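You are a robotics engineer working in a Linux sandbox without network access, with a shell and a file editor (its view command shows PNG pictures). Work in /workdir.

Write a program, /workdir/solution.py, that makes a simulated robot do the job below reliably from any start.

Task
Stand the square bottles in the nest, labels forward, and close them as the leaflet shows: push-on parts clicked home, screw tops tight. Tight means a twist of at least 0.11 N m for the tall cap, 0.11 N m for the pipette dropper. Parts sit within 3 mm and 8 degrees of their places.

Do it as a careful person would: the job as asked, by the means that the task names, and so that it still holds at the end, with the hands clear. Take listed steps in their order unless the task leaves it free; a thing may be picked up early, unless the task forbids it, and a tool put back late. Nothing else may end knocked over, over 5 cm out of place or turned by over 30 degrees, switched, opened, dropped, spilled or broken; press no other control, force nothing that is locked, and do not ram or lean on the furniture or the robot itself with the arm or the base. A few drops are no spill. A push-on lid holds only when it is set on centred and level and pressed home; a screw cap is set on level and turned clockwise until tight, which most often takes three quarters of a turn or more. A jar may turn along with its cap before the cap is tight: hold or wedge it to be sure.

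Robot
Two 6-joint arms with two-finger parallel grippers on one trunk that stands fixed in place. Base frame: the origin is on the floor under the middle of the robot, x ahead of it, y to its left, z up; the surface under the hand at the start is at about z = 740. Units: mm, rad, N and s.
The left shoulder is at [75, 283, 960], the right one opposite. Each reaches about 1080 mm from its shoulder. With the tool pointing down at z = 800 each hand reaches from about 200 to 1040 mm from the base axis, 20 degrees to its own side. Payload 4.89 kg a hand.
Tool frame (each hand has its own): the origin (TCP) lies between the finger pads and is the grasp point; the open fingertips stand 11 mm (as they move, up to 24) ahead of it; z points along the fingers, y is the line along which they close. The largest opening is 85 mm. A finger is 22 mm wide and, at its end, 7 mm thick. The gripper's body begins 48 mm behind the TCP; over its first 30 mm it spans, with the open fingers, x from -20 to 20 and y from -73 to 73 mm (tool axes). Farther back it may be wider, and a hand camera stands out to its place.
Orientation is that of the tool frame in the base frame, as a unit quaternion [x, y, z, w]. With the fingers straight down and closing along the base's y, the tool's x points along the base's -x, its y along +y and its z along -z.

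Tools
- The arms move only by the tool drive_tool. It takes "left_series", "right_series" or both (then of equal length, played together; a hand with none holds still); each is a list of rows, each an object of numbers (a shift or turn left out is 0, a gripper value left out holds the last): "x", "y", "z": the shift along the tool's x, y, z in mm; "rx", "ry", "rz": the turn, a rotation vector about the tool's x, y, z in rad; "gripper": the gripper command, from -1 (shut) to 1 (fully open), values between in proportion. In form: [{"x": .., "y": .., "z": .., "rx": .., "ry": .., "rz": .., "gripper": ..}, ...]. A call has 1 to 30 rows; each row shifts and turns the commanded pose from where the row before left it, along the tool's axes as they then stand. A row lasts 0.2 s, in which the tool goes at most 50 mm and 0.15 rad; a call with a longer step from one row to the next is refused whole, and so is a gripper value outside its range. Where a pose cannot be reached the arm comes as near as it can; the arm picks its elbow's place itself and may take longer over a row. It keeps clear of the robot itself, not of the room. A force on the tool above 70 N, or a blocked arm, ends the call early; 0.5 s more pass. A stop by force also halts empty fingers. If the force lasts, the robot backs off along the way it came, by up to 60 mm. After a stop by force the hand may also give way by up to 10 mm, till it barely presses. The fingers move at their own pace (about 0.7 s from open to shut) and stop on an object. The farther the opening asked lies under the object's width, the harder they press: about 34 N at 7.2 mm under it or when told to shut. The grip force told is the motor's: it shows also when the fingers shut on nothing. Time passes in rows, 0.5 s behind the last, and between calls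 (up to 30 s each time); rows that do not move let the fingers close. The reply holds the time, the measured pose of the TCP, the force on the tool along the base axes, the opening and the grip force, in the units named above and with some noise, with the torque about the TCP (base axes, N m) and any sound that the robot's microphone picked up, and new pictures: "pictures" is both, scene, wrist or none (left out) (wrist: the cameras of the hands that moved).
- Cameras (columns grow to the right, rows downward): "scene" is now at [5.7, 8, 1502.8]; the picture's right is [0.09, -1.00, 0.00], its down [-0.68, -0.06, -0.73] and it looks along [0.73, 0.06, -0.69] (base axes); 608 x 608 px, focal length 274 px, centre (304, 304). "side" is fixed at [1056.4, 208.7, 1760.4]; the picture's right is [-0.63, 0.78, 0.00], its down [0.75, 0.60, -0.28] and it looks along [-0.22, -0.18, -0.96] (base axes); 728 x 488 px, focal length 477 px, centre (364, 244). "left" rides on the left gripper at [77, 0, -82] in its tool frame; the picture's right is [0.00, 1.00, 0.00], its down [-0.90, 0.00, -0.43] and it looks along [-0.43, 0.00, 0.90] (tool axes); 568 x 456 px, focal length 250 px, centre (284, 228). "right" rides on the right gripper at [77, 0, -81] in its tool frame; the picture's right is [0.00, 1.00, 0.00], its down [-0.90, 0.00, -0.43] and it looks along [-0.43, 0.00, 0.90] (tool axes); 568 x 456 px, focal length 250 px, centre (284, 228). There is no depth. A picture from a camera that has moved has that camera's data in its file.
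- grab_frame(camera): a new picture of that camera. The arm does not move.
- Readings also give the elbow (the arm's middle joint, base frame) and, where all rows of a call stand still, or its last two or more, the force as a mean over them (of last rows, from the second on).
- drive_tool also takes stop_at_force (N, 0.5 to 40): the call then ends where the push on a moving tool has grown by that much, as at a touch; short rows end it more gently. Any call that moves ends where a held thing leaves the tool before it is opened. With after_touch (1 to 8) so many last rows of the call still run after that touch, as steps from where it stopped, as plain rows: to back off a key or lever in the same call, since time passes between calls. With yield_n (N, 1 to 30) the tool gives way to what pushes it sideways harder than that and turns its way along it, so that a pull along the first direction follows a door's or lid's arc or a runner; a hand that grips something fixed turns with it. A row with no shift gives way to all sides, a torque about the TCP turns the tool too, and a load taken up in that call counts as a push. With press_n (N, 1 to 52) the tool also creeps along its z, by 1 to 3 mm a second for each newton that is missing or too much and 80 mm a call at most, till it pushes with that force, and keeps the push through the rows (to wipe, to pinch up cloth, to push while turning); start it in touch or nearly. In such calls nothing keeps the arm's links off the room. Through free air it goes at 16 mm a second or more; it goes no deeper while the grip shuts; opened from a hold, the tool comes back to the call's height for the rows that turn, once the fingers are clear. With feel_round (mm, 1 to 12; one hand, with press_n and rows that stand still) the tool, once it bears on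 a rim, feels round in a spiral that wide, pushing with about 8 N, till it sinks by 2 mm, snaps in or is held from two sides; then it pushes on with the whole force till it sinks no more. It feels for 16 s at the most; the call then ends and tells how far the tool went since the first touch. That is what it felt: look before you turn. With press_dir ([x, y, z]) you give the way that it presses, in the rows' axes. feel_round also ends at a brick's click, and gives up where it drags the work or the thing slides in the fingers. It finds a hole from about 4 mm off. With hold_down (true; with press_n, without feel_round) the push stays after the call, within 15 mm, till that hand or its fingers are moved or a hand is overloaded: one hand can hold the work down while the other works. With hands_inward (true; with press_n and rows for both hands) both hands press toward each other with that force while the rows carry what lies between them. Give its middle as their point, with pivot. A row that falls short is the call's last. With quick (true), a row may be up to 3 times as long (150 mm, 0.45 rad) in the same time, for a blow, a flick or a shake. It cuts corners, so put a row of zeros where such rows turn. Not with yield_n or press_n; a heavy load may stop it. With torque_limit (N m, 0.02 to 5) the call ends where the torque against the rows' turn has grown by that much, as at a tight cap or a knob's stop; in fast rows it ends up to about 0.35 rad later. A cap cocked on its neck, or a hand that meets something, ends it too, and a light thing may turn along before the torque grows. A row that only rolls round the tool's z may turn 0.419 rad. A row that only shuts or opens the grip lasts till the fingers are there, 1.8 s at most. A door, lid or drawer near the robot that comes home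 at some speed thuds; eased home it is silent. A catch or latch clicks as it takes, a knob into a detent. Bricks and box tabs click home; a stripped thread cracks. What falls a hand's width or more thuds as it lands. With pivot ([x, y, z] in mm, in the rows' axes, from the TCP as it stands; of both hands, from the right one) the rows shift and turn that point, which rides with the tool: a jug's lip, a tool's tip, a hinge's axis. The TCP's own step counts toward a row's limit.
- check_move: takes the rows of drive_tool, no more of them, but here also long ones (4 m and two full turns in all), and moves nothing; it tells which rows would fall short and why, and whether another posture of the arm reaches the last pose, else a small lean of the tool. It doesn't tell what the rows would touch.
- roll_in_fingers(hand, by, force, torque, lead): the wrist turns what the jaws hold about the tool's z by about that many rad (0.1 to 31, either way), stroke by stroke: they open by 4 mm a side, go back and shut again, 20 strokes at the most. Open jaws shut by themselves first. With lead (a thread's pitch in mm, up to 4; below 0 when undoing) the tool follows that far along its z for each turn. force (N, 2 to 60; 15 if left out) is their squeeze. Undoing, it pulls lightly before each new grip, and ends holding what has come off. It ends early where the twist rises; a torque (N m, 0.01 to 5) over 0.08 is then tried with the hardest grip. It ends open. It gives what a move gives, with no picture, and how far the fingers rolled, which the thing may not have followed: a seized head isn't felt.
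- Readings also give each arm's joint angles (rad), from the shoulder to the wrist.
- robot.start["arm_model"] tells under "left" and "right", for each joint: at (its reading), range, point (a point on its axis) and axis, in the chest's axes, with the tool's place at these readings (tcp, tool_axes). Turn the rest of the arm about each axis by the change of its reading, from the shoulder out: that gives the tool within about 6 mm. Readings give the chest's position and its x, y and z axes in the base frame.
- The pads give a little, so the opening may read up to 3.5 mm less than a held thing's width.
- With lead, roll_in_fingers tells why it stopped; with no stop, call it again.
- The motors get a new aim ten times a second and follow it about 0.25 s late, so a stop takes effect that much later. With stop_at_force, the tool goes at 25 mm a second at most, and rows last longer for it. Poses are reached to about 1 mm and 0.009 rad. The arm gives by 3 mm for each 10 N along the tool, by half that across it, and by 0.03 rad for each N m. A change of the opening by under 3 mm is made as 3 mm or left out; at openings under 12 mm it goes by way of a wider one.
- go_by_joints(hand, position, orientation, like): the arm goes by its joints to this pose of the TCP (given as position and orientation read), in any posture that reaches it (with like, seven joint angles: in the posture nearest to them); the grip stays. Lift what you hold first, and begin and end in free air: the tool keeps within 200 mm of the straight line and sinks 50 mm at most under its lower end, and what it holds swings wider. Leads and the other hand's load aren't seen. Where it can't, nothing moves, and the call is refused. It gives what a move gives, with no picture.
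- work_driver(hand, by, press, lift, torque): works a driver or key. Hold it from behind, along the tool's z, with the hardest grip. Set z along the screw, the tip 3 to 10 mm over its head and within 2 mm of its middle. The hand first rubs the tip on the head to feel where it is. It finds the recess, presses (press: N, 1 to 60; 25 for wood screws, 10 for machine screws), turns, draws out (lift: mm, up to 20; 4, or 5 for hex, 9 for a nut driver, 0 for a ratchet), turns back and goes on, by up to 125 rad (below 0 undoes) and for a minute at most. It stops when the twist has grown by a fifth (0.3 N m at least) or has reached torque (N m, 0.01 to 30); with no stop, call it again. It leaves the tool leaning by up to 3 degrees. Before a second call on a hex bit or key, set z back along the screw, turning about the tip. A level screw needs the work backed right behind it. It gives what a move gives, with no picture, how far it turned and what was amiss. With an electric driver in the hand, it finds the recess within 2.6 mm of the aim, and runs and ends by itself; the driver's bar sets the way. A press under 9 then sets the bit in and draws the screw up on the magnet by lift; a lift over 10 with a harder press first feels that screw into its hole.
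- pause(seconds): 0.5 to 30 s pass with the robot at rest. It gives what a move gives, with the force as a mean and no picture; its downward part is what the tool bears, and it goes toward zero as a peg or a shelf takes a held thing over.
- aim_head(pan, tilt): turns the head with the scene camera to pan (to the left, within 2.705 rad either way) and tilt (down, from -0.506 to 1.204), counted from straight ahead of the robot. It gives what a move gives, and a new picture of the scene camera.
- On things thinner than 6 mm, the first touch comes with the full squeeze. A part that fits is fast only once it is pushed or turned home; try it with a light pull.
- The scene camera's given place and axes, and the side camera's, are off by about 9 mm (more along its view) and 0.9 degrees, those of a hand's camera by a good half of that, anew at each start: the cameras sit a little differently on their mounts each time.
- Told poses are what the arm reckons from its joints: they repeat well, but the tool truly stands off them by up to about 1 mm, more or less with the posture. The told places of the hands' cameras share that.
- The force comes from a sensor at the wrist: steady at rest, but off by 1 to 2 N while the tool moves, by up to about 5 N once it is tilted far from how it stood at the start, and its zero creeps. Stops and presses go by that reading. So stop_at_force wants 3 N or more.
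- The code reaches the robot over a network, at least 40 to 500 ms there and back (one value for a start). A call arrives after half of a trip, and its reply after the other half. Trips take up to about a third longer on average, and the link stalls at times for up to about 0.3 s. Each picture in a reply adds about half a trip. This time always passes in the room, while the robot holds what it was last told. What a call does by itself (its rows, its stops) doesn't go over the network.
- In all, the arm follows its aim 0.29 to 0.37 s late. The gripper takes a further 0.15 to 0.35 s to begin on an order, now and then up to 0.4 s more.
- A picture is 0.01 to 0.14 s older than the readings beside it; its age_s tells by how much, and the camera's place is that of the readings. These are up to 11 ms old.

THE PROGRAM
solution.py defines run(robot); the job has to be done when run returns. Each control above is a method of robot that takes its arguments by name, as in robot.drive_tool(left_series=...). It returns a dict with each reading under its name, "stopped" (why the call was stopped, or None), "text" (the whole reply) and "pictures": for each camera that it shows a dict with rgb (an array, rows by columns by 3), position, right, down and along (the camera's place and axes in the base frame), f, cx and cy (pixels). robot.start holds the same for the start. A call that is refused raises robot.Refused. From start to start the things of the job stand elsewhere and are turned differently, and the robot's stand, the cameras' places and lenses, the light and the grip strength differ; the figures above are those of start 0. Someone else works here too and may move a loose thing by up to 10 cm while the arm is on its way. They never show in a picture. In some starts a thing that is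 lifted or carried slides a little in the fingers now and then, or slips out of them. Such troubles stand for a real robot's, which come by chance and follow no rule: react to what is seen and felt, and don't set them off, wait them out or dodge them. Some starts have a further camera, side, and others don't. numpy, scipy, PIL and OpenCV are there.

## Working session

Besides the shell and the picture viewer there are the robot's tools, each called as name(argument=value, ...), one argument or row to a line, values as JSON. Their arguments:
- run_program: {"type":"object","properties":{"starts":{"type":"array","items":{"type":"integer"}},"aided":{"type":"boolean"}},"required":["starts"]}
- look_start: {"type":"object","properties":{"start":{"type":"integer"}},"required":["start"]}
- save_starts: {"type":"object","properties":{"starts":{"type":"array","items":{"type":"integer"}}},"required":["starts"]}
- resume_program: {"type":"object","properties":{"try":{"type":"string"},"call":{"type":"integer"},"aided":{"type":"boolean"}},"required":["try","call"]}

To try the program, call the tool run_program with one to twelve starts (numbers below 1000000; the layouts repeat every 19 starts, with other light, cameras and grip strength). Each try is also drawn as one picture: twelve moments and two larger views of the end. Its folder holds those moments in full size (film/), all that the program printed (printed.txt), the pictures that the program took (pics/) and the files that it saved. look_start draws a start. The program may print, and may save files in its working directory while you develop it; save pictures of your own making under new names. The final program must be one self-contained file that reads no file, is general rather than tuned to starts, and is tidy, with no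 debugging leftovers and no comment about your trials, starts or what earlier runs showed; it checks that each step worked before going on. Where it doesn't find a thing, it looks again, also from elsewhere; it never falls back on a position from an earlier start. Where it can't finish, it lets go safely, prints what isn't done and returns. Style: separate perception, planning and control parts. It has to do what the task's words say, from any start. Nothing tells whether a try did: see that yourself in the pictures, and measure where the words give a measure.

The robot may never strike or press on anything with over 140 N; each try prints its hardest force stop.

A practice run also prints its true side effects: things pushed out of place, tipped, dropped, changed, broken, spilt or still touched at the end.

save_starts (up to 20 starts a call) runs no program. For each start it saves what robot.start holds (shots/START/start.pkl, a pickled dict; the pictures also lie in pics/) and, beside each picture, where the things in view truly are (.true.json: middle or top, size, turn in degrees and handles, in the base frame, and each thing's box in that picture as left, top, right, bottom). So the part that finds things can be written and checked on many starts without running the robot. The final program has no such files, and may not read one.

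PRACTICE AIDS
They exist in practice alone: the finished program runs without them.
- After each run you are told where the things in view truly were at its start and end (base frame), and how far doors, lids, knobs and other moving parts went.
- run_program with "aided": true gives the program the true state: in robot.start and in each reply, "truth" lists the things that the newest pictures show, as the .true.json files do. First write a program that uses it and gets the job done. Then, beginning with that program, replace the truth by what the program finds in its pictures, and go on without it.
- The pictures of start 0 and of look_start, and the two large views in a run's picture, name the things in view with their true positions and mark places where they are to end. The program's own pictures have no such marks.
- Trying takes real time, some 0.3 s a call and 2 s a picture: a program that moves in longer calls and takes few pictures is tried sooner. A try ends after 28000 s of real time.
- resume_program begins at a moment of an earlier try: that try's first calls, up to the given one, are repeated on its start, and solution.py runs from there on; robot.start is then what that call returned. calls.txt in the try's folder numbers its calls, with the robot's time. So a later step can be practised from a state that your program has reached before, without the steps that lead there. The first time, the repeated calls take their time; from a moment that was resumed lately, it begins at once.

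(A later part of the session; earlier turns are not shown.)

View /workdir/pics/m1.png

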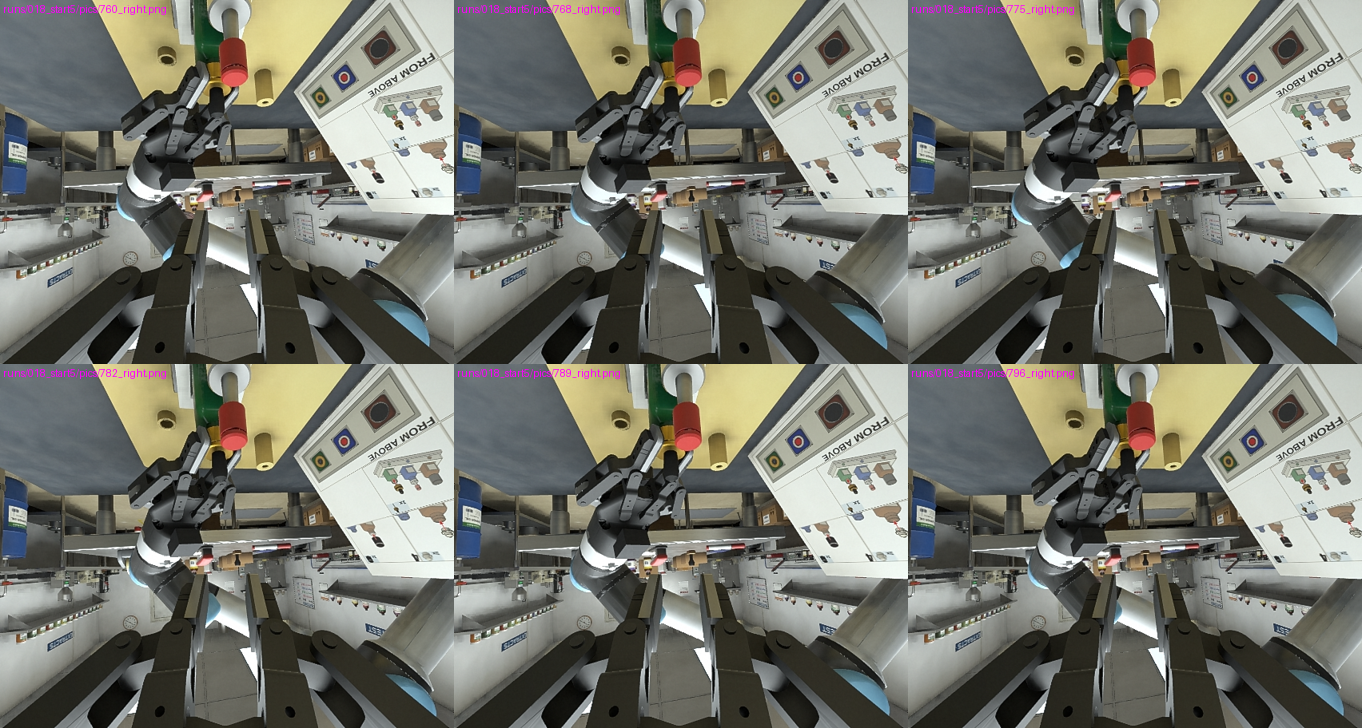

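```bash
cd /workdir && ls && wc -l src/* dev/*.py
```

```text
dev
pics
runs
shots
solution.py
src
src_bak1
start0
   153 src/a_geometry.py
   225 src/b_models.py
   112 src/c1_camera.py
   174 src/c3_fitting.py
   240 src/c4_search.py
   205 src/d1_paths.py
   207 src/d2_grasps.py
   182 src/e_control.py
   228 src/f1_observer.py
   208 src/f2_handler.py
   103 src/g_job.py
    37 dev/ba.py
    43 dev/base0.py
     8 dev/build.py
    12 dev/c1.py
     7 dev/c2.py
    17 dev/c3.py
    35 dev/col1.py
    29 dev/col2.py
    28 dev/data.py
    20 dev/gt.py
    66 dev/hooks.py
    12 dev/lf.py
    31 dev/meas.py
    17 dev/mont.py
    17 dev/rect.py
    28 dev/rv.py
  2060 dev/sol.py
    12 dev/t2.py
    13 dev/t3.py
    17 dev/t4.py
    31 dev/t5.py
    16 dev/t6.py
    20 dev/t7.py
    16 dev/t8.py
    11 dev/t_kin.py
    14 dev/tab.py
     6 dev/tiles.py
     6 dev/x1.py
     6 dev/x2.py
    16 dev/x3.py
    28 dev/x4.py
     5 dev/x5.py
     7 dev/x6.py
     9 dev/x7.py
    56 dev/x_collect.py
  4793 total
```

```bash
cd /workdir && cat src/a_geometry.py src/b_models.py
```

```text
"""Closure trial: stand three square bottles in their nest and close them as the leaflet shows.

The file has six parts: geometry, the models of the things, perception, planning, control and the job.
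Lengths are in mm, forces in N; poses are 4 x 4 matrices in the robot's base frame.
"""
import copy
import heapq
import itertools
from collections import Counter
from dataclasses import dataclass, replace
from functools import cached_property, lru_cache, partial
from operator import itemgetter

import cv2
import numpy as np
from scipy.spatial.transform import Rotation


# ======================================================================================================
# Geometry
# ======================================================================================================

EX, EY, EZ = np.eye(3)
TOOL_DOWN = np.diag([-1.0, 1.0, -1.0])
SECOND = itemgetter(1)


def length(v):
    return np.linalg.norm(v, axis=-1)


def unit(v):
    v = np.asarray(v, float)
    return v / np.maximum(length(v), 1e-12)[..., None]


def spin(axis, degrees):
    """Rotation matrices about an axis."""
    return Rotation.from_rotvec(np.radians(degrees)[..., None] * np.asarray(axis, float)).as_matrix()


def heading(degrees):
    """Level unit vectors."""
    a = np.radians(degrees)
    return np.stack([np.cos(a), np.sin(a), 0 * a], -1)


def angle_between(a, b):
    return np.degrees(np.arccos(np.clip((unit(a) * unit(b)).sum(-1), -1, 1)))


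def frame(rotation=np.eye(3), at=(0, 0, 0)):
    rotation, at = np.asarray(rotation, float), np.asarray(at, float)
    pose = np.zeros(np.broadcast_shapes(rotation.shape[:-2], at.shape[:-1]) + (4, 4))
    pose[..., :3, :3], pose[..., :3, 3], pose[..., 3, 3] = rotation, at, 1
    return pose


def axes_from(z, x_hint):
    """Rotations with the given z axis, whose x axis lies as near as it can to the hint."""
    z = unit(z)
    y = unit(np.cross(z, x_hint))
    return np.stack(np.broadcast_arrays(np.cross(y, z), y, z), -1)


def inverse(pose):
    rotation = np.swapaxes(pose[..., :3, :3], -1, -2)
    return frame(rotation, -(rotation @ pose[..., :3, 3:])[..., 0])


def carry(pose, points):
    """Points given in a frame (or in each of a stack of frames), in the outer frame."""
    points = np.asarray(points, float)
    if pose.ndim == 2:
        return points @ pose[:3, :3].T + pose[:3, 3]
    return points @ np.swapaxes(pose[:, :3, :3], 1, 2) + pose[:, None, :3, 3]


def shifted(pose, by):
    return frame(pose[..., :3, :3], pose[..., :3, 3] + by)


def backed(pose, by):
    """A tool pose drawn back along its fingers."""
    return shifted(pose, -by * pose[..., :3, 2])


def turned_about(pose, point, rotation):
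    return frame(rotation, point - rotation @ point) @ pose


def turn_between(a, b):
    """The rotation vector from pose a to pose b, in a's axes."""
    return Rotation.from_matrix(np.swapaxes(a[..., :3, :3], -1, -2) @ b[..., :3, :3]).as_rotvec()


def distance_between(a, b):
    """How far apart two poses are, a radian counting as 60 mm."""
    return length((a - b)[..., :3, 3]) + 60 * length(turn_between(a, b))


def blend(a, b, shares):
    """Poses on the straight way from a to b."""
    shares = np.asarray(shares, float)[:, None]
    rotation = a[:3, :3] @ Rotation.from_rotvec(shares * turn_between(a, b)).as_matrix()
    return frame(rotation, a[:3, 3] + shares * (b[:3, 3] - a[:3, 3]))


def grid(*values):
    """All combinations of the values, one array for each argument."""
    return [g.ravel() for g in np.meshgrid(*values, indexing="ij")]


def corner_distance(a, b):
    """Signed distance to the quadrant in which both a and b are negative."""
    return np.hypot(np.maximum(a, 0), np.maximum(b, 0)) + np.minimum(np.maximum(a, b), 0)


@dataclass
class Solid:
    """A box whose edges along z are rounded; fully rounded, it is a cylinder."""
    pose: np.ndarray
    half: tuple
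    corner: float = 0.0

    @staticmethod
    def between(low, high, corner=0.0):
        low, high = np.array(low, float), np.array(high, float)
        return Solid(frame(at=(low + high) / 2), tuple(abs(high - low) / 2), corner)

    def placed(self, pose):
        return Solid(pose @ self.pose, self.half, self.corner)

    def grown(self, by):
        return Solid(self.pose, tuple(h + by for h in self.half), self.corner + by)

    def distance(self, points):
        q = np.abs((points - self.pose[:3, 3]) @ self.pose[:3, :3]) - self.half
        return corner_distance(corner_distance(q[..., 0] + self.corner, q[..., 1] + self.corner) - self.corner,
                               q[..., 2])

    def blocks(self, points, eye):
        """Whether the solid lies in the line from each point to the eye."""
        start = (points - self.pose[:3, 3]) @ self.pose[:3, :3]
        way = (eye - points) @ self.pose[:3, :3] + 1e-9
        ends = (-start + np.multiply.outer([-1, 1], self.half)[:, None]) / way
        first, last = np.maximum(ends.min(0).max(-1), 0), np.minimum(ends.max(0).min(-1), 1)
        hit = first < last
        if self.corner > 3 and hit.any():
            shares = np.linspace(first[hit], last[hit], 9)[..., None]
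            start = np.broadcast_to(start, way.shape)
            hit[hit] = self.distance(carry(self.pose, start[hit] + shares * way[hit])).min(0) < 1e-6
        return hit
# ======================================================================================================
# Models: the hand, the things of the job and their surroundings
# ======================================================================================================

HANDS = ("left", "right")
OTHER = {"left": "right", "right": "left"}
FULL_OPENING = 85.0
PAD_HALF_WIDTH, PAD_THICKNESS, PAD_LENGTH = 11.0, 7.5, 37.5
CAMERA_MOUNT = frame(spin(EZ, 90) @ spin(EX, -25.5), (77.0, 0.0, -81.3))


def fingertip(opening):
    """How far the fingertips stand ahead of the TCP."""
    return np.interp(opening, [0, 14, 21, 29, 37, 45, 55, 70, 85], [23.8, 24.2, 24, 23.5, 22.8, 21.8, 20, 16.4, 10.9])


@lru_cache(maxsize=None)
def hand_balls(opening):
    """Centres (in the tool frame) and radii of balls that cover the gripper and its camera."""
    tip, inner = fingertip(opening), opening / 2
    knuckle, heel = np.array([inner + 8, tip - 44]), np.array([inner + 25, tip - 50])
    crank = np.array([60 + 0.04 * opening, -64 - 0.26 * opening])
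    balls = []
    for side in (-1, 1):
        balls += [(x, side * (inner + 3.75), z, 3.75) for x in (-7.3, 0, 7.3) for z in tip - np.linspace(3.7, 35, 6)]
        balls += [(x, side * y, tip, 0) for x in (-11, 0, 11) for y in (inner, inner + PAD_THICKNESS)]
        balls += [(x, side * y, z, 7.5) for x in (-12, 0, 12) for y, z in np.linspace(knuckle, (13, -77), 5)[:-1]]
        balls += [(x, side * y, z, 9) for x in (-7, 7) for y, z in np.linspace(heel, crank, 4)]
    balls += [(x, y, -62, 14) for x in (-8, 8) for y in (-14, 0, 14)]
    balls += [(0, y, -88, 33) for y in (-12, 12)]
    balls += [(0, 0, z, 41) for z in np.linspace(-115, -265, 7)]
    balls += [(82, y, -98, 20) for y in (-5, 5)] + [(58, 0, -108, 18)]
    balls = np.array(balls, float)
    return balls[:, :3], balls[:, 3]


def hand_solids(opening):
    """Boxes (in the tool frame) for the parts of the gripper that hide things from a camera."""
    tip, inner = fingertip(opening), opening / 2
    solids = [Solid.between((-21, -30, -75), (21, 30, -47)), Solid.between((-39, -39, -300), (39, 39, -75), 39)]
    for side in (-1, 1):
        solids += [Solid.between((-11, side * inner, tip - 38), (11, side * (inner + PAD_THICKNESS), tip)),
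                   Solid.between((-8, side * (inner + 7), tip - 40), (8, side * (inner + 13), tip - 5))]
        knuckle, heel = (0, side * (inner + 8), tip - 44), (0, side * (inner + 25), tip - 50)
        crank = (0, side * (60 + 0.04 * opening), -64 - 0.26 * opening)
        for a, b, half_width in ((knuckle, (0, side * 13, -77), 19.5), (knuckle, heel, 14), (heel, crank, 14)):
            a, b = np.array(a), np.array(b)
            solids.append(Solid(frame(axes_from(b - a, EX), (a + b) / 2), (half_width, 7, length(b - a) / 2 + 6)))
    return solids


class Shape:
    """A body made of rings around its z axis, from the bottom up.

    A ring is (height, half width, paint of the band that follows) and is a circle, unless a fourth number
    gives the radius of its corners. `stretch` draws all rings out along y.
    """

    SIDES = 32

    def __init__(self, rings, blocks=(), stretch=0.0):
        self.heights, self.halves = np.array([r[:2] for r in rings], float).T
        self.corners = np.array([max(r[3], 0.1) if len(r) > 3 else r[1] for r in rings], float)
        self.paints = np.array([PAINTS.index(r[2]) if r[2] else -1 for r in rings[:-1]])
        self.stretch, self.height, self.radius = stretch, self.heights[-1], self.halves.max()
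        widest = self.heights[self.halves == self.radius]
        self.waist = (widest[0] + widest[-1]) / 2
        self.solids = [Solid.between((-half, -half - stretch, low), (half, half + stretch, high), corner)
                       for low, high, half, corner in blocks]
        around = heading((np.arange(self.SIDES) + 0.5) * 360 / self.SIDES)
        straight = (self.halves - self.corners)[:, None, None] * (EX + EY) + stretch * EY
        corners = straight * np.sign(around) + self.corners[:, None, None] * around + self.heights[:, None, None] * EZ
        self._build_faces(corners)
        self._build_edges(corners)

    def _build_faces(self, corners):
        following = np.roll(corners, -1, 1)
        self.quads = np.stack([corners[:-1], following[:-1], following[1:], corners[1:]], 2).reshape(-1, 4, 3)
        areas = np.cross(self.quads[:, 2] - self.quads[:, 0], self.quads[:, 3] - self.quads[:, 1]) / 2
        self.face_centres, self.face_normals, self.face_areas = self.quads.mean(1), unit(areas), length(areas)
        self.face_paints = np.repeat(self.paints, self.SIDES)

    def _build_edges(self, corners):
        faces = np.arange(len(self.quads)).reshape(-1, self.SIDES)
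        upright = (corners[:-1], corners[1:], faces, np.roll(faces, 1, 1))
        level = (corners[1:-1], np.roll(corners, -1, 1)[1:-1], faces[:-1], faces[1:])
        self.edge_ends = np.concatenate([np.stack(e[:2], 2).reshape(-1, 2, 3) for e in (upright, level)])
        self.edge_faces = np.concatenate([np.stack(e[2:], 2).reshape(-1, 2) for e in (upright, level)])

    def middle(self, pose):
        return carry(pose, self.height / 2 * EZ)

    def holds(self, points, depth=0.0):
        """Whether points lie inside by more than depth."""
        z = points[..., 2]
        half, corner = np.interp(z, self.heights, self.halves), np.interp(z, self.heights, self.corners)
        outside = corner_distance(np.abs(points[..., 0]) - half + corner,
                                  np.abs(points[..., 1]) - half - self.stretch + corner) - corner
        return (outside < -depth) & (z > depth) & (z < self.height - depth)

    @lru_cache(maxsize=None)
    def skin(self, count):
        """Points spread evenly over the surface, with their normals and paints."""
        shares = (np.arange(count) + 0.5) / count
        faces = np.searchsorted(np.cumsum(self.face_areas) / self.face_areas.sum(), shares)
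        s, t = (np.arange(count)[:, None] * 0.618034) % 1, (np.arange(count)[:, None] * 0.754878) % 1
        a, b, c, d = np.swapaxes(self.quads[faces], 0, 1)
        return (a + t * (b - a)) * (1 - s) + (d + t * (c - d)) * s, self.face_normals[faces], self.face_paints[faces]


# Clusters of each paint's looks: share, then mean and spread of lightness, of redness and of yellowness.
COLOURS = {
    "board": [(.76, 295, 8, 4, 1, 26, 2), (.15, 268, 20, 5, 1.2, 28, 2.5), (.09, 301, 7, 3, 1.2, 23, 2)],
    "table": [(.92, 233, 11, -1, 1, -3, 2), (.06, 236, 10, 2, 1.2, 1, 2), (.02, 202, 13, 0, 1.2, -1, 2.7)],
    "mat": [(.89, 236, 9, -11, 1.3, 3, 2), (.07, 244, 8, -8, 1.3, 5, 2.1), (.03, 213, 19, -9, 1.6, 4, 2)],
    "white": [(.56, 313, 11, 0, 1, 2, 2.2), (.33, 284, 23, 1, 1, 5, 2.5), (.11, 270, 25, 3, 1.1, 12, 3.8)],
    "black": [(.63, 192, 28, 0.5, 1, 1, 2), (.21, 150, 50, 2, 1.3, 8, 5.2), (.15, 165, 35, 5, 1.4, 22, 5.1)],
    "amber": [(.64, 184, 17, 21, 2.1, 49, 4.2), (.18, 212, 33, 14, 3.5, 31, 8.7), (.18, 193, 12, 26, 1.5, 56, 3.2)],
    "blue": [(.46, 205, 25, -9, 1.7, -71, 5.7), (.28, 216, 19, -5, 1.3, -54, 5.7), (.25, 214, 34, -2, 1.3, -36, 7.6)],
    "green": [(.54, 194, 16, -21, 5.1, 19, 3.9), (.4, 179, 14, -14, 3.1, 30, 2.8), (.06, 239, 20, -11, 3, 9, 2.9)],
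    "red": [(.4, 209, 26, 38, 4.1, 47, 3.9), (.3, 244, 11, 34, 2.3, 38, 2.9), (.3, 257, 14, 27, 3.9, 32, 3.7)],
    "gold": [(.42, 230, 39, 11, 1.7, 54, 5.2), (.31, 249, 55, 4, 2.5, 29, 13.6), (.27, 211, 23, 15, 1.9, 67, 5.6)],
    "steel": [(.43, 243, 42, 1, 1.2, 6, 3.8), (.34, 303, 17, 0, 1, 1, 2.1), (.23, 245, 22, 4, 1.3, 21, 6.2)],
}
PAINTS = tuple(COLOURS)
GROUND_COLOURS = np.array([(218, 194, 130), (88, 91, 95), (82, 119, 96)], np.float32)


def bottle_shape(paint):
    return Shape([(0, 0, paint), (0, 16.8, paint, 3.5), (1.5, 18.3, paint, 5), (59, 18.3, paint, 5),
                  (63, 17, paint, 7), (68, 12.5, paint, 10.5), (70, 10.7, paint), (86, 10.7, paint),
                  (86, 7.8, None), (86, 0, None)], [(0, 66, 18.5, 5), (66, 86, 11, 11)])


SHAPES = {
    "amber bottle": bottle_shape("amber"),
    "blue bottle": bottle_shape("blue"),
    "green bottle": bottle_shape("green"),
    "drip insert": Shape([(0, 0, "white"), (0, 5.7, "white"), (2.5, 7.5, "white"), (11, 7.5, "white"),
                          (11, 10.5, "white"), (13.4, 10.5, "white"), (13.4, 6.5, "white"), (21.5, 6.5, "white"),
                          (26, 2.3, "white"), (26, 0, None)],
                         [(0, 11, 7.5, 7.5), (11, 13.4, 10.5, 10.5), (13.4, 26, 6.5, 6.5)]),
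    "tall cap": Shape([(0, 0, None), (0, 12, "black"), (0, 14.4, "black"), (32, 14.4, "black"), (33, 13.4, "black"),
                       (33, 0, None)], [(0, 33, 14.5, 14.5)]),
    "pour spout": Shape([(0, 0, "black"), (0, 5.7, "black"), (2.5, 7.5, "black"), (16, 7.5, "steel"),
                         (16, 12.4, "steel"), (26, 12.4, "steel"), (26, 4.8, "steel"), (59, 2.9, "steel"),
                         (60, 2, "steel"), (60, 0, None)],
                        [(0, 16, 7.5, 7.5), (16, 26, 12.5, 12.5), (26, 60, 4.5, 4.5)]),
    "dust cap": Shape([(0, 0, None), (0, 4.5, "red"), (0, 7.3, "red"), (17.5, 7.3, "red"), (19, 6, "red"),
                       (19, 0, None)], [(0, 19, 7.4, 7.4)]),
    "pipette dropper": Shape([(0, 0, "white"), (0, 1.7, "white"), (10, 3.7, "white"), (51, 3.7, None),
                              (51, 12, "gold"), (51, 14.3, "gold"), (70, 14.3, "gold"), (72, 12.5, "gold"),
                              (72, 7, "black"), (86, 7, "black"), (91, 5.5, "black"), (94, 3.3, "black"),
                              (95, 0, None)], [(0, 51, 3.7, 3.7), (51, 72, 14.5, 14.5), (72, 95, 7, 7)]),
}
BOTTLES = ("amber bottle", "blue bottle", "green bottle")

# Marks tell which way round a thing is. Each is a light point, a dark point beside it and the way that they face.
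AROUND = heading(np.arange(0, 360, 20))
LABEL_MARKS = ([((18.3, y, 29), (18.3, y, 24), EX) for y in (-9, -3, 3, 9)]
               + [((18.3, y, 54), (18.3, y, 58), EX) for y in (-9, 0, 9)]
               + [((18.3, 11.5 * side, z), (17.8, 15.7 * side, z), EX) for side in (-1, 1) for z in (31, 37, 47)])
MARKS = {name: LABEL_MARKS for name in BOTTLES}
MARKS["tall cap"] = [(13.2 * out, 6 * out, -EZ) for out in AROUND]
MARKS["dust cap"] = ([(7.3 * out + 12.5 * EZ, 7.3 * out + 15.3 * EZ, out) for out in AROUND]
                     + [(6.2 * out, 1.5 * out, -EZ) for out in AROUND[::3]])


def lookalikes(name):
    """The turns of a thing within its own frame that leave its outline as it is, and so call for its marks."""
    if name in BOTTLES:
        return frame(spin(EZ, [0, 90, 180, 270]))
    flipped = frame(spin(EX, 180), SHAPES[name].height * EZ)
    return np.array([np.eye(4), flipped] if name in MARKS else [np.eye(4)])


# The board's frame lies on the table under its middle, with x toward its front; the nest's lies under the nest.
BOARD = Shape([(0, 0, "board"), (0, 140, "board", 12), (8, 140, "board", 12), (8, 0, None)], [(0, 8, 140, 12)], 180)
BOARD_TOP = Shape([(0, 0, None), (0, 140, None, 12), (8, 140, "board", 12), (8, 0, None)], stretch=180)
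NEST_FOOT = Shape([(0, 0, None), (0, 40, None, 0), (8, 40, "white", 0), (8, 0, None)], [(0, 8, 40, 0)], 75)
NEST = Shape([(8, 0, None), (8, 34, None, 0), (10, 34, "white", 0), (36, 34, "white", 0), (36, 0, None)],
             [(8, 36, 34, 0)], 76)
NEST_ON_BOARD = frame(at=(20, 0, BOARD.height))
HOLDERS = [Solid.between((x - r, y - r, 8), (x + r, y + r, 8 + h), r)
           for x, y, r, h in ((0, 170, 12.5, 17), (75, 170, 12.5, 12), (-80, 210, 14, 52))]
TABLE = Solid.between((-400, -640, -200), (420, 500, 0))
SIDE_BENCH = [Solid.between((-420, 452, -200), (900, 1200, 168)), Solid.between((-330, 480, 160), (350, 1000, 230))]
TABLE_HEIGHT = 740.0
WORK_AREA = (-290, 330), (-580, 450)

# The leaflet's frame lies in the middle of its printed face, with z out of it and x toward its foot.
LEAFLET = Shape([(0, 0, "white"), (0, 151.5, "white", 0), (1, 151.5, "white", 0), (1, 0, None)],
                [(-3, 1, 152, 0)], 58.5)
LEAFLET_UPRIGHT, LEAFLET_ON_ITS_BACK = frame(spin(EY, 60.5), (21.4, 0, 134)), frame(spin(EY, -36), (0, 0, 106))
LEAFLET.solids += [solid.placed(inverse(LEAFLET_UPRIGHT)) for solid in (
    Solid.between((-97, -210, 0), (96, 210, 4)),
    *(Solid.between((-95 + 0.15 * z, -145, 0), (94 - 0.57 * z, 145, z)) for z in (45, 90, 135, 180, 225)))]


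@dataclass
class Step:
    """How one thing goes into its place. Heights are in the thing's own frame, the seat in its base's."""
    base: str
    seat: tuple
    entry: float        # how far above its seat it begins to overlap its base
    rest: float         # how far above its seat it rests before it is fastened
    band: tuple         # the heights between which it is gripped
    spare: tuple = ()   # the width and the heights of another part, by which it can be moved
    fastening: str = ""
    ledge: tuple = ()   # the height on which the fingertips press it home, and their opening for that
    after: tuple = ()   # what has to be in place first, apart from its base


# The steps in the leaflet's order.
STEPS = {
    "amber bottle": Step("nest", (0, -75, 14), 22, 0, (30, 59), (21.4, 71, 86)),
    "blue bottle": Step("nest", (0, 0, 14), 22, 0, (30, 59), (21.4, 71, 86)),
    "green bottle": Step("nest", (0, 75, 14), 22, 0, (30, 59), (21.4, 71, 86)),
    "drip insert": Step("amber bottle", (0, 0, 75.4), 11, 1.7, (11, 13.4), (), "push", (26, 0)),
    "tall cap": Step("amber bottle", (0, 0, 72.5), 29, 4, (2, 32), (), "screw", after=("drip insert",)),
    "pour spout": Step("blue bottle", (0, 0, 70.2), 16, 1.7, (16, 26), (8, 32, 50), "push", (26, 15)),
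    "dust cap": Step("pour spout", (0, 0, 45.4), 15, 1.7, (0, 17.5), (), "push", (19, 0)),
    "pipette dropper": Step("green bottle", (0, 0, 22.5), 64, 4, (51, 70), (14, 74, 88), "screw"),
}
THREAD_PITCH, TIGHTENING_TORQUE = 3.2, 0.28
```

```bash
cd /workdir && cat src/c1_camera.py src/c3_fitting.py
```

```text
# ======================================================================================================
# Perception: cameras and pictures
# ======================================================================================================

@dataclass
class Lens:
    """What is known of a camera: its place on its carrier, its zoom and the bias of the carrier's told place."""
    mount: np.ndarray
    zoom: float = 1.0
    bias: np.ndarray = (0.0, 0.0, 0.0)


def picture_pose(picture):
    """The told pose of the camera that took a picture."""
    u, _, v = np.linalg.svd(np.stack([picture["right"], picture["down"], picture["along"]], 1))
    return frame(u @ v, picture["position"])


def sample(image, pixels):
    """An image's values at an array of (column, row) places."""
    flat = pixels.reshape(-1, 2).astype(np.float32)
    rows = np.pad(flat, ((0, 256 - len(flat) % 256), (0, 0))).reshape(-1, 256, 2)
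    values = np.concatenate([cv2.remap(image, rows[i:i + 30000], None, cv2.INTER_LINEAR,
                                       borderMode=cv2.BORDER_REPLICATE) for i in range(0, len(rows), 30000)])
    return values.reshape((-1,) + image.shape[2:])[:len(flat)].reshape(pixels.shape[:-1] + image.shape[2:])


def paint_likelihoods(rgb):
    """How well each paint explains each of a list of colours."""
    red, green, blue = rgb.T
    total = red + green + blue + 30
    looks = 100 * np.stack([np.log(total / 30), (red - green) / total, (red + green - 2 * blue) / total], 1)
    result = 0
    for clusters in np.swapaxes(np.array(list(COLOURS.values()), np.float32), 0, 1):
        share, mean, spread = clusters[:, 0], clusters[:, 1::2], clusters[:, 2::2]
        squares = looks ** 2 @ spread.T ** -2 - 2 * looks @ (mean / spread ** 2).T + ((mean / spread) ** 2).sum(1)
        result = result + share / spread.prod(1) / np.square(np.square(np.square(1 + squares / 13)))
    return result


def balanced(image):
    """An image with exposure and colour cast set so that board, table and mat have their usual colours."""
    colours, gains = image[::9, ::9].reshape(-1, 3), np.ones(3, np.float32)
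    for _ in range(3):
        chances = paint_likelihoods(colours / gains)[:, :len(GROUND_COLOURS)]
        ground = chances.max(1) > 2e-6
        gains = np.median(np.vstack([colours[ground] / GROUND_COLOURS[chances[ground].argmax(1)],
                                     np.ones((40, 3), np.float32)]), 0)
    return image / gains


def paint_evidence(image):
    """For each pixel and paint, from 0 to 255: does the paint explain it better than the background near it does?"""
    chances = paint_likelihoods(balanced(image).reshape(-1, 3)).reshape(image.shape[:2] + (-1,))
    coarse = chances[2::4, 2::4]
    shares = cv2.GaussianBlur(coarse[..., :4] / (coarse.sum(-1, keepdims=True) + 1e-7), (0, 0), 8)
    background = np.einsum("ijk,ijk->ij", chances[..., :4], cv2.resize(shares, image.shape[1::-1]))
    background += chances @ np.full(len(PAINTS), 0.06, np.float32) + 1e-6
    return (255 * chances / (chances + background[..., None])).astype(np.uint8)


class View:
    """A picture with its camera, and the parts of the robot (in the carrier's frame) that hide things in it."""

    def __init__(self, picture, carrier, lens, screens=()):
        self.rgb, self.carrier, self.lens, self.screens = picture["rgb"], carrier, lens, screens
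        self.told_focal = picture["f"]
        self.centre = np.array([picture["cx"], picture["cy"]]) - 0.5
        self.size = np.array(self.rgb.shape[1::-1])
        self.smooth = cv2.GaussianBlur(self.rgb.astype(np.float32), (0, 0), 0.6)

    @cached_property
    def evidence(self):
        return np.ascontiguousarray(np.moveaxis(paint_evidence(self.smooth), 2, 0))

    def paint_at(self, pixels, paints):
        """The evidence, from 0 to 1, for the paints (given by their numbers) at the pixels."""
        result = np.zeros(pixels.shape[:-1])
        for paint in set(np.ravel(paints)) - {-1}:
            chosen = np.broadcast_to(np.equal(paints, paint), result.shape)
            result[chosen] = sample(self.evidence[paint], pixels[chosen]) / 255
        return result

    @property
    def tool(self):
        return shifted(self.carrier, self.lens.bias)

    @property
    def pose(self):
        return self.tool @ self.lens.mount

    @property
    def eye(self):
        return self.pose[:3, 3]

    @property
    def focal(self):
        return self.told_focal * self.lens.zoom

    def project(self, points):
        pose = self.pose
        local = (points - pose[:3, 3]) @ pose[:3, :3]
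        return np.clip(local[..., :2] / np.maximum(local[..., 2:], 1e-3) * self.focal, -9e3, 9e3) + self.centre

    def contains(self, pixels, border=3):
        return ((pixels >= border) & (pixels <= self.size - 1 - border)).all(-1)

    def on_level(self, pixels, z):
        """Where the rays through pixels meet a level plane."""
        flat = (np.asarray(pixels, float) - self.centre) / self.focal
        rays = np.concatenate([flat, np.ones_like(flat[..., :1])], -1) @ self.pose[:3, :3].T
        return self.eye + rays * (z - self.eye[2]) / np.minimum(rays[..., 2:], -1e-3)
# ======================================================================================================
# Perception: fitting the outlines of models to edges in pictures
# ======================================================================================================

def hidden(view, points, solids=()):
    """Whether the grippers or any of the solids stand between the points and the camera."""
    eye, to_tool = view.eye, inverse(view.tool)
    result = np.zeros(len(points), bool)
    for group, pts, at in ((solids, points, eye), (view.screens, carry(to_tool, points), carry(to_tool, eye))):
        ways = unit(pts - at)
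        for solid in group:
            to_solid, size = solid.pose[:3, 3] - at, sum(h * h for h in solid.half)
            near = np.flatnonzero(((ways @ to_solid) ** 2 > to_solid @ to_solid - size) & ~result)
            if len(near):
                result[near] = solid.blocks(pts[near], at)
    return result


def outline(view, shape, pose, solids=(), spacing=2.0):
    """Visible points of a shape's silhouette and paint borders.

    Gives the points in the shape's frame, their outward normals in the picture, the paints on their inner and outer
    side (-1 for whatever lies behind) and the share of a full sample that each stands for.
    """
    eye = carry(inverse(pose), view.eye)
    facing = (((eye - shape.face_centres) * shape.face_normals).sum(1) > 0)[shape.edge_faces]
    faces = np.where(facing[:, :1], shape.edge_faces, shape.edge_faces[:, ::-1])
    paints, rim = shape.face_paints[faces], facing[:, 0] != facing[:, 1]
    border = facing.all(1) & (paints[:, 0] != paints[:, 1]) & (paints[:, 1] >= 0)
    ends = view.project(carry(pose, shape.edge_ends))
    spans = np.minimum(length(ends[:, 1] - ends[:, 0]), 700) / spacing
    counts = np.where((rim | border) & (paints[:, 0] >= 0) & (spans > 0.02), np.ceil(spans), 0).astype(int)
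    edge = np.repeat(np.arange(len(counts)), counts)
    along = (np.arange(len(edge)) - (np.cumsum(counts) - counts)[edge] + 0.5) / counts[edge]
    tangent = shape.edge_ends[edge, 1] - shape.edge_ends[edge, 0]
    points = shape.edge_ends[edge, 0] + along[:, None] * tangent
    pixels = view.project(carry(pose, points))
    normals = unit((view.project(carry(pose, points + 0.1 * unit(tangent))) - pixels)[:, ::-1] * [1, -1])
    inner = view.project(carry(pose, points + 0.1 * unit(shape.face_centres[faces[edge, 0]] - points))) - pixels
    normals *= -np.sign((normals * inner).sum(1))[:, None]
    rays = points + np.geomspace(1, 70, 14)[:, None, None] * unit(eye - points)
    keep = view.contains(pixels, 5) & ~shape.holds(rays, 0.15).any(0)
    world, camera = carry(pose, points[keep]), view.pose
    aside = 2.5 * (normals[keep] @ camera[:3, :2].T) * length(world - view.eye)[:, None] / view.focal
    world = world + 3 * unit(view.eye - world)
    keep[keep] = ~hidden(view, np.vstack([world + aside, world - aside]), solids).reshape(2, -1).any(0)
    paints = np.stack([paints[edge, 0], np.where(rim[edge], -1, paints[edge, 1])], 1)
    return points[keep], normals[keep], paints[keep], (spans[edge] / counts[edge])[keep]


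class Edges:
    """The edges that a picture shows within some reach (in pixels) of a shape's outline."""

    STEP = 0.5

    def __init__(self, view, shape, pose, reach, solids=(), spacing=2.0):
        self.view = view
        self.points, self.normals, paints, self.shares = outline(view, shape, pose, solids, spacing)
        pixels = view.project(carry(pose, self.points))
        steps = np.arange(-reach - 2, reach + 2.01, self.STEP)
        lines = pixels[:, None] + steps[:, None] * self.normals[:, None]
        colours = sample(view.smooth, lines)
        slope = length(colours[:, 2:] - colours[:, :-2])
        before, here, after = slope[:, 2:-4], slope[:, 3:-3], slope[:, 4:-2]
        inner, outer = view.paint_at(lines, paints[:, :1]), view.paint_at(lines, paints[:, 1:])
        inner, outer = np.minimum(1.7 * inner, 1), np.minimum(1.7 * outer, 1)
        outer = np.where(paints[:, 1:] < 0, 1 - inner, outer)
        worth = (0.1 + 0.9 * inner[:, :-8]) * (0.1 + 0.9 * outer[:, 8:]) * here ** 2 / (here ** 2 + 7.0 ** 2)
        worth *= (here >= before) & (here > after)
        best = (worth * np.sqrt(here) * np.exp(-0.5 * (steps[4:-4] / reach) ** 2)).argmax(1)
        at = np.arange(len(best)), best
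        peak = 0.5 * (after[at] - before[at]) / np.maximum(2 * here[at] - before[at] - after[at], 1e-6)
        self.places = (pixels * self.normals).sum(1) + steps[4:-4][best] + self.STEP * np.clip(peak, -0.5, 0.5)
        self.worth = worth[at]

    def misfit(self, pose):
        """How far, in pixels, each edge lies outside the outline at this pose."""
        return self.places - (self.view.project(carry(pose, self.points)) * self.normals).sum(1)


def improve(misfit, weights, values, spreads, scale, rounds=3):
    """Robust Gauss-Newton steps. The values are drawn toward zero, each as its spread allows."""
    spreads = np.asarray(spreads, float)
    for _ in range(rounds):
        errors = misfit(values)
        slopes = np.stack([(misfit(values + step) - errors) / 1e-3 for step in 1e-3 * np.eye(len(values))], 1)
        robust = weights / (1 + (errors / scale) ** 2) ** 2
        normal = slopes.T @ (robust[:, None] * slopes) + np.diag(spreads ** -2)
        values = values - np.linalg.solve(normal, slopes.T @ (robust * errors) + values / spreads ** 2)
    return values


def nudged(pose, values, about, axes=np.eye(3)):
    """A pose shifted by three values (mm) along the axes and turned by three more (degrees) about a point."""
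    rotation = Rotation.from_rotvec(axes @ np.radians(values[3:6])).as_matrix()
    return shifted(turned_about(pose, about, rotation), axes @ values[:3])


def fit_pose(views, shape, pose, spreads, reaches=(5, 3, 2), solids=(), axes=np.eye(3), spacing=2.0):
    """The pose at which the shape's outline fits the views, and the share of the outline that edges then bear out.

    The spreads tell how far the pose may be off along and about the axes.
    """
    about = shape.middle(pose)
    values, support = np.zeros(7), 0.0
    for reach in reaches:
        found = [Edges(view, shape, nudged(pose, values, about, axes), reach, solids, spacing) for view in views]
        shares, worth = np.concatenate([e.shares for e in found]), np.concatenate([e.worth for e in found])
        if shares.sum() < 5:
            return pose, 0.0

        def misfit(v):
            moved = nudged(pose, v, about, axes)
            return np.concatenate([edges.misfit(moved) for edges in found]) - v[6]

        values = improve(misfit, 2 * shares * worth, values, [*spreads, 0.3], max(0.45 * reach, 0.9))
        support = np.average(np.exp(-0.5 * (misfit(values) / 0.8) ** 2) * np.minimum(3 * worth, 1), weights=shares)
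    return nudged(pose, values, about, axes), support


def calibrate(views, board, solids, reaches):
    """Adjusts the lens of one hand's views till the board and the nest fit in all of them; gives the board's pose."""
    lens = views[0].lens
    offset = inverse(CAMERA_MOUNT) @ lens.mount
    values = np.concatenate([offset[:3, 3], np.degrees(turn_between(CAMERA_MOUNT, lens.mount)),
                             [100 * (lens.zoom - 1)], np.zeros(15)])
    spreads = [4, 4, 8, .6, .6, .6] + [.4] + [20, 20, 3, .03, .03, 3] + [3, 3, .05, .01, .01, 1] + [.3, .3, .3]

    def poses(v):
        lens.mount, lens.zoom = CAMERA_MOUNT @ nudged(np.eye(4), v[:6], np.zeros(3)), 1 + v[6] / 100
        moved = nudged(board, v[7:13], board[:3, 3])
        nest = nudged(moved @ NEST_ON_BOARD, v[13:19], board[:3, 3])
        return moved, nest, nest

    for reach in reaches:
        now = poses(values)
        with_nest = [*solids, NEST.solids[0].placed(now[1])]
        found = [(k, Edges(view, shape, now[k], reach, solids if shape is NEST else with_nest, 6)) for view in views
                 for k, shape in enumerate((BOARD_TOP, NEST, NEST_FOOT))]

        def misfit(v):
            moved = poses(v)
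            return np.concatenate([edges.misfit(moved[k]) - v[19 + k] for k, edges in found])

        weights = np.concatenate([edges.shares * edges.worth for _, edges in found])
        values = improve(misfit, weights, values, spreads, max(0.4 * reach, 0.7))
    return poses(values)[1] @ inverse(NEST_ON_BOARD)


def anchored(view, shape, pose, solids):
    """A copy of a view whose camera is shifted a little, so that a thing of known pose shows just where it should."""
    seen, _ = fit_pose([view], shape, pose, [1, 1, 0.1, 0.01, 0.01, 0.01], (3, 2), solids,
                       axes_from(shape.middle(pose) - view.eye, EX + 0.1 * EY))
    view = copy.copy(view)
    view.carrier = shifted(view.carrier, (pose - seen)[:3, 3])
    return view


def fit_held(views, shape, tool, pose, solids):
    """The pose of a thing between the pads, where it may have slid or swung, and the support for it."""
    across, pads = tool[:3, 1], carry(tool, 12 * EZ)

    def fit(start, reaches):
        return fit_pose(views, shape, start, [4, 1, 4, 3, 15, 3], reaches, solids, tool[:3, :3])

    def starts(swings, slides):
        return [shifted(turned_about(pose, pads, spin(across, swing)), tool[:3, :3] @ (x, 0, z))
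                for swing, x, z in zip(*grid(swings, slides, slides))]

    best = max((fit(start, (7, 4, 2, 2)) for start in starts((0, -15, 15), [0])), key=SECOND)
    if best[1] < 0.5:
        rough = sorted((fit(start, (9, 5)) for start in starts(range(-80, 81, 20), (-9, 0, 9))), key=SECOND)
        best = max([best] + [fit(start, (7, 4, 2, 2)) for start, _ in rough[-6:]], key=SECOND)
    return best
```

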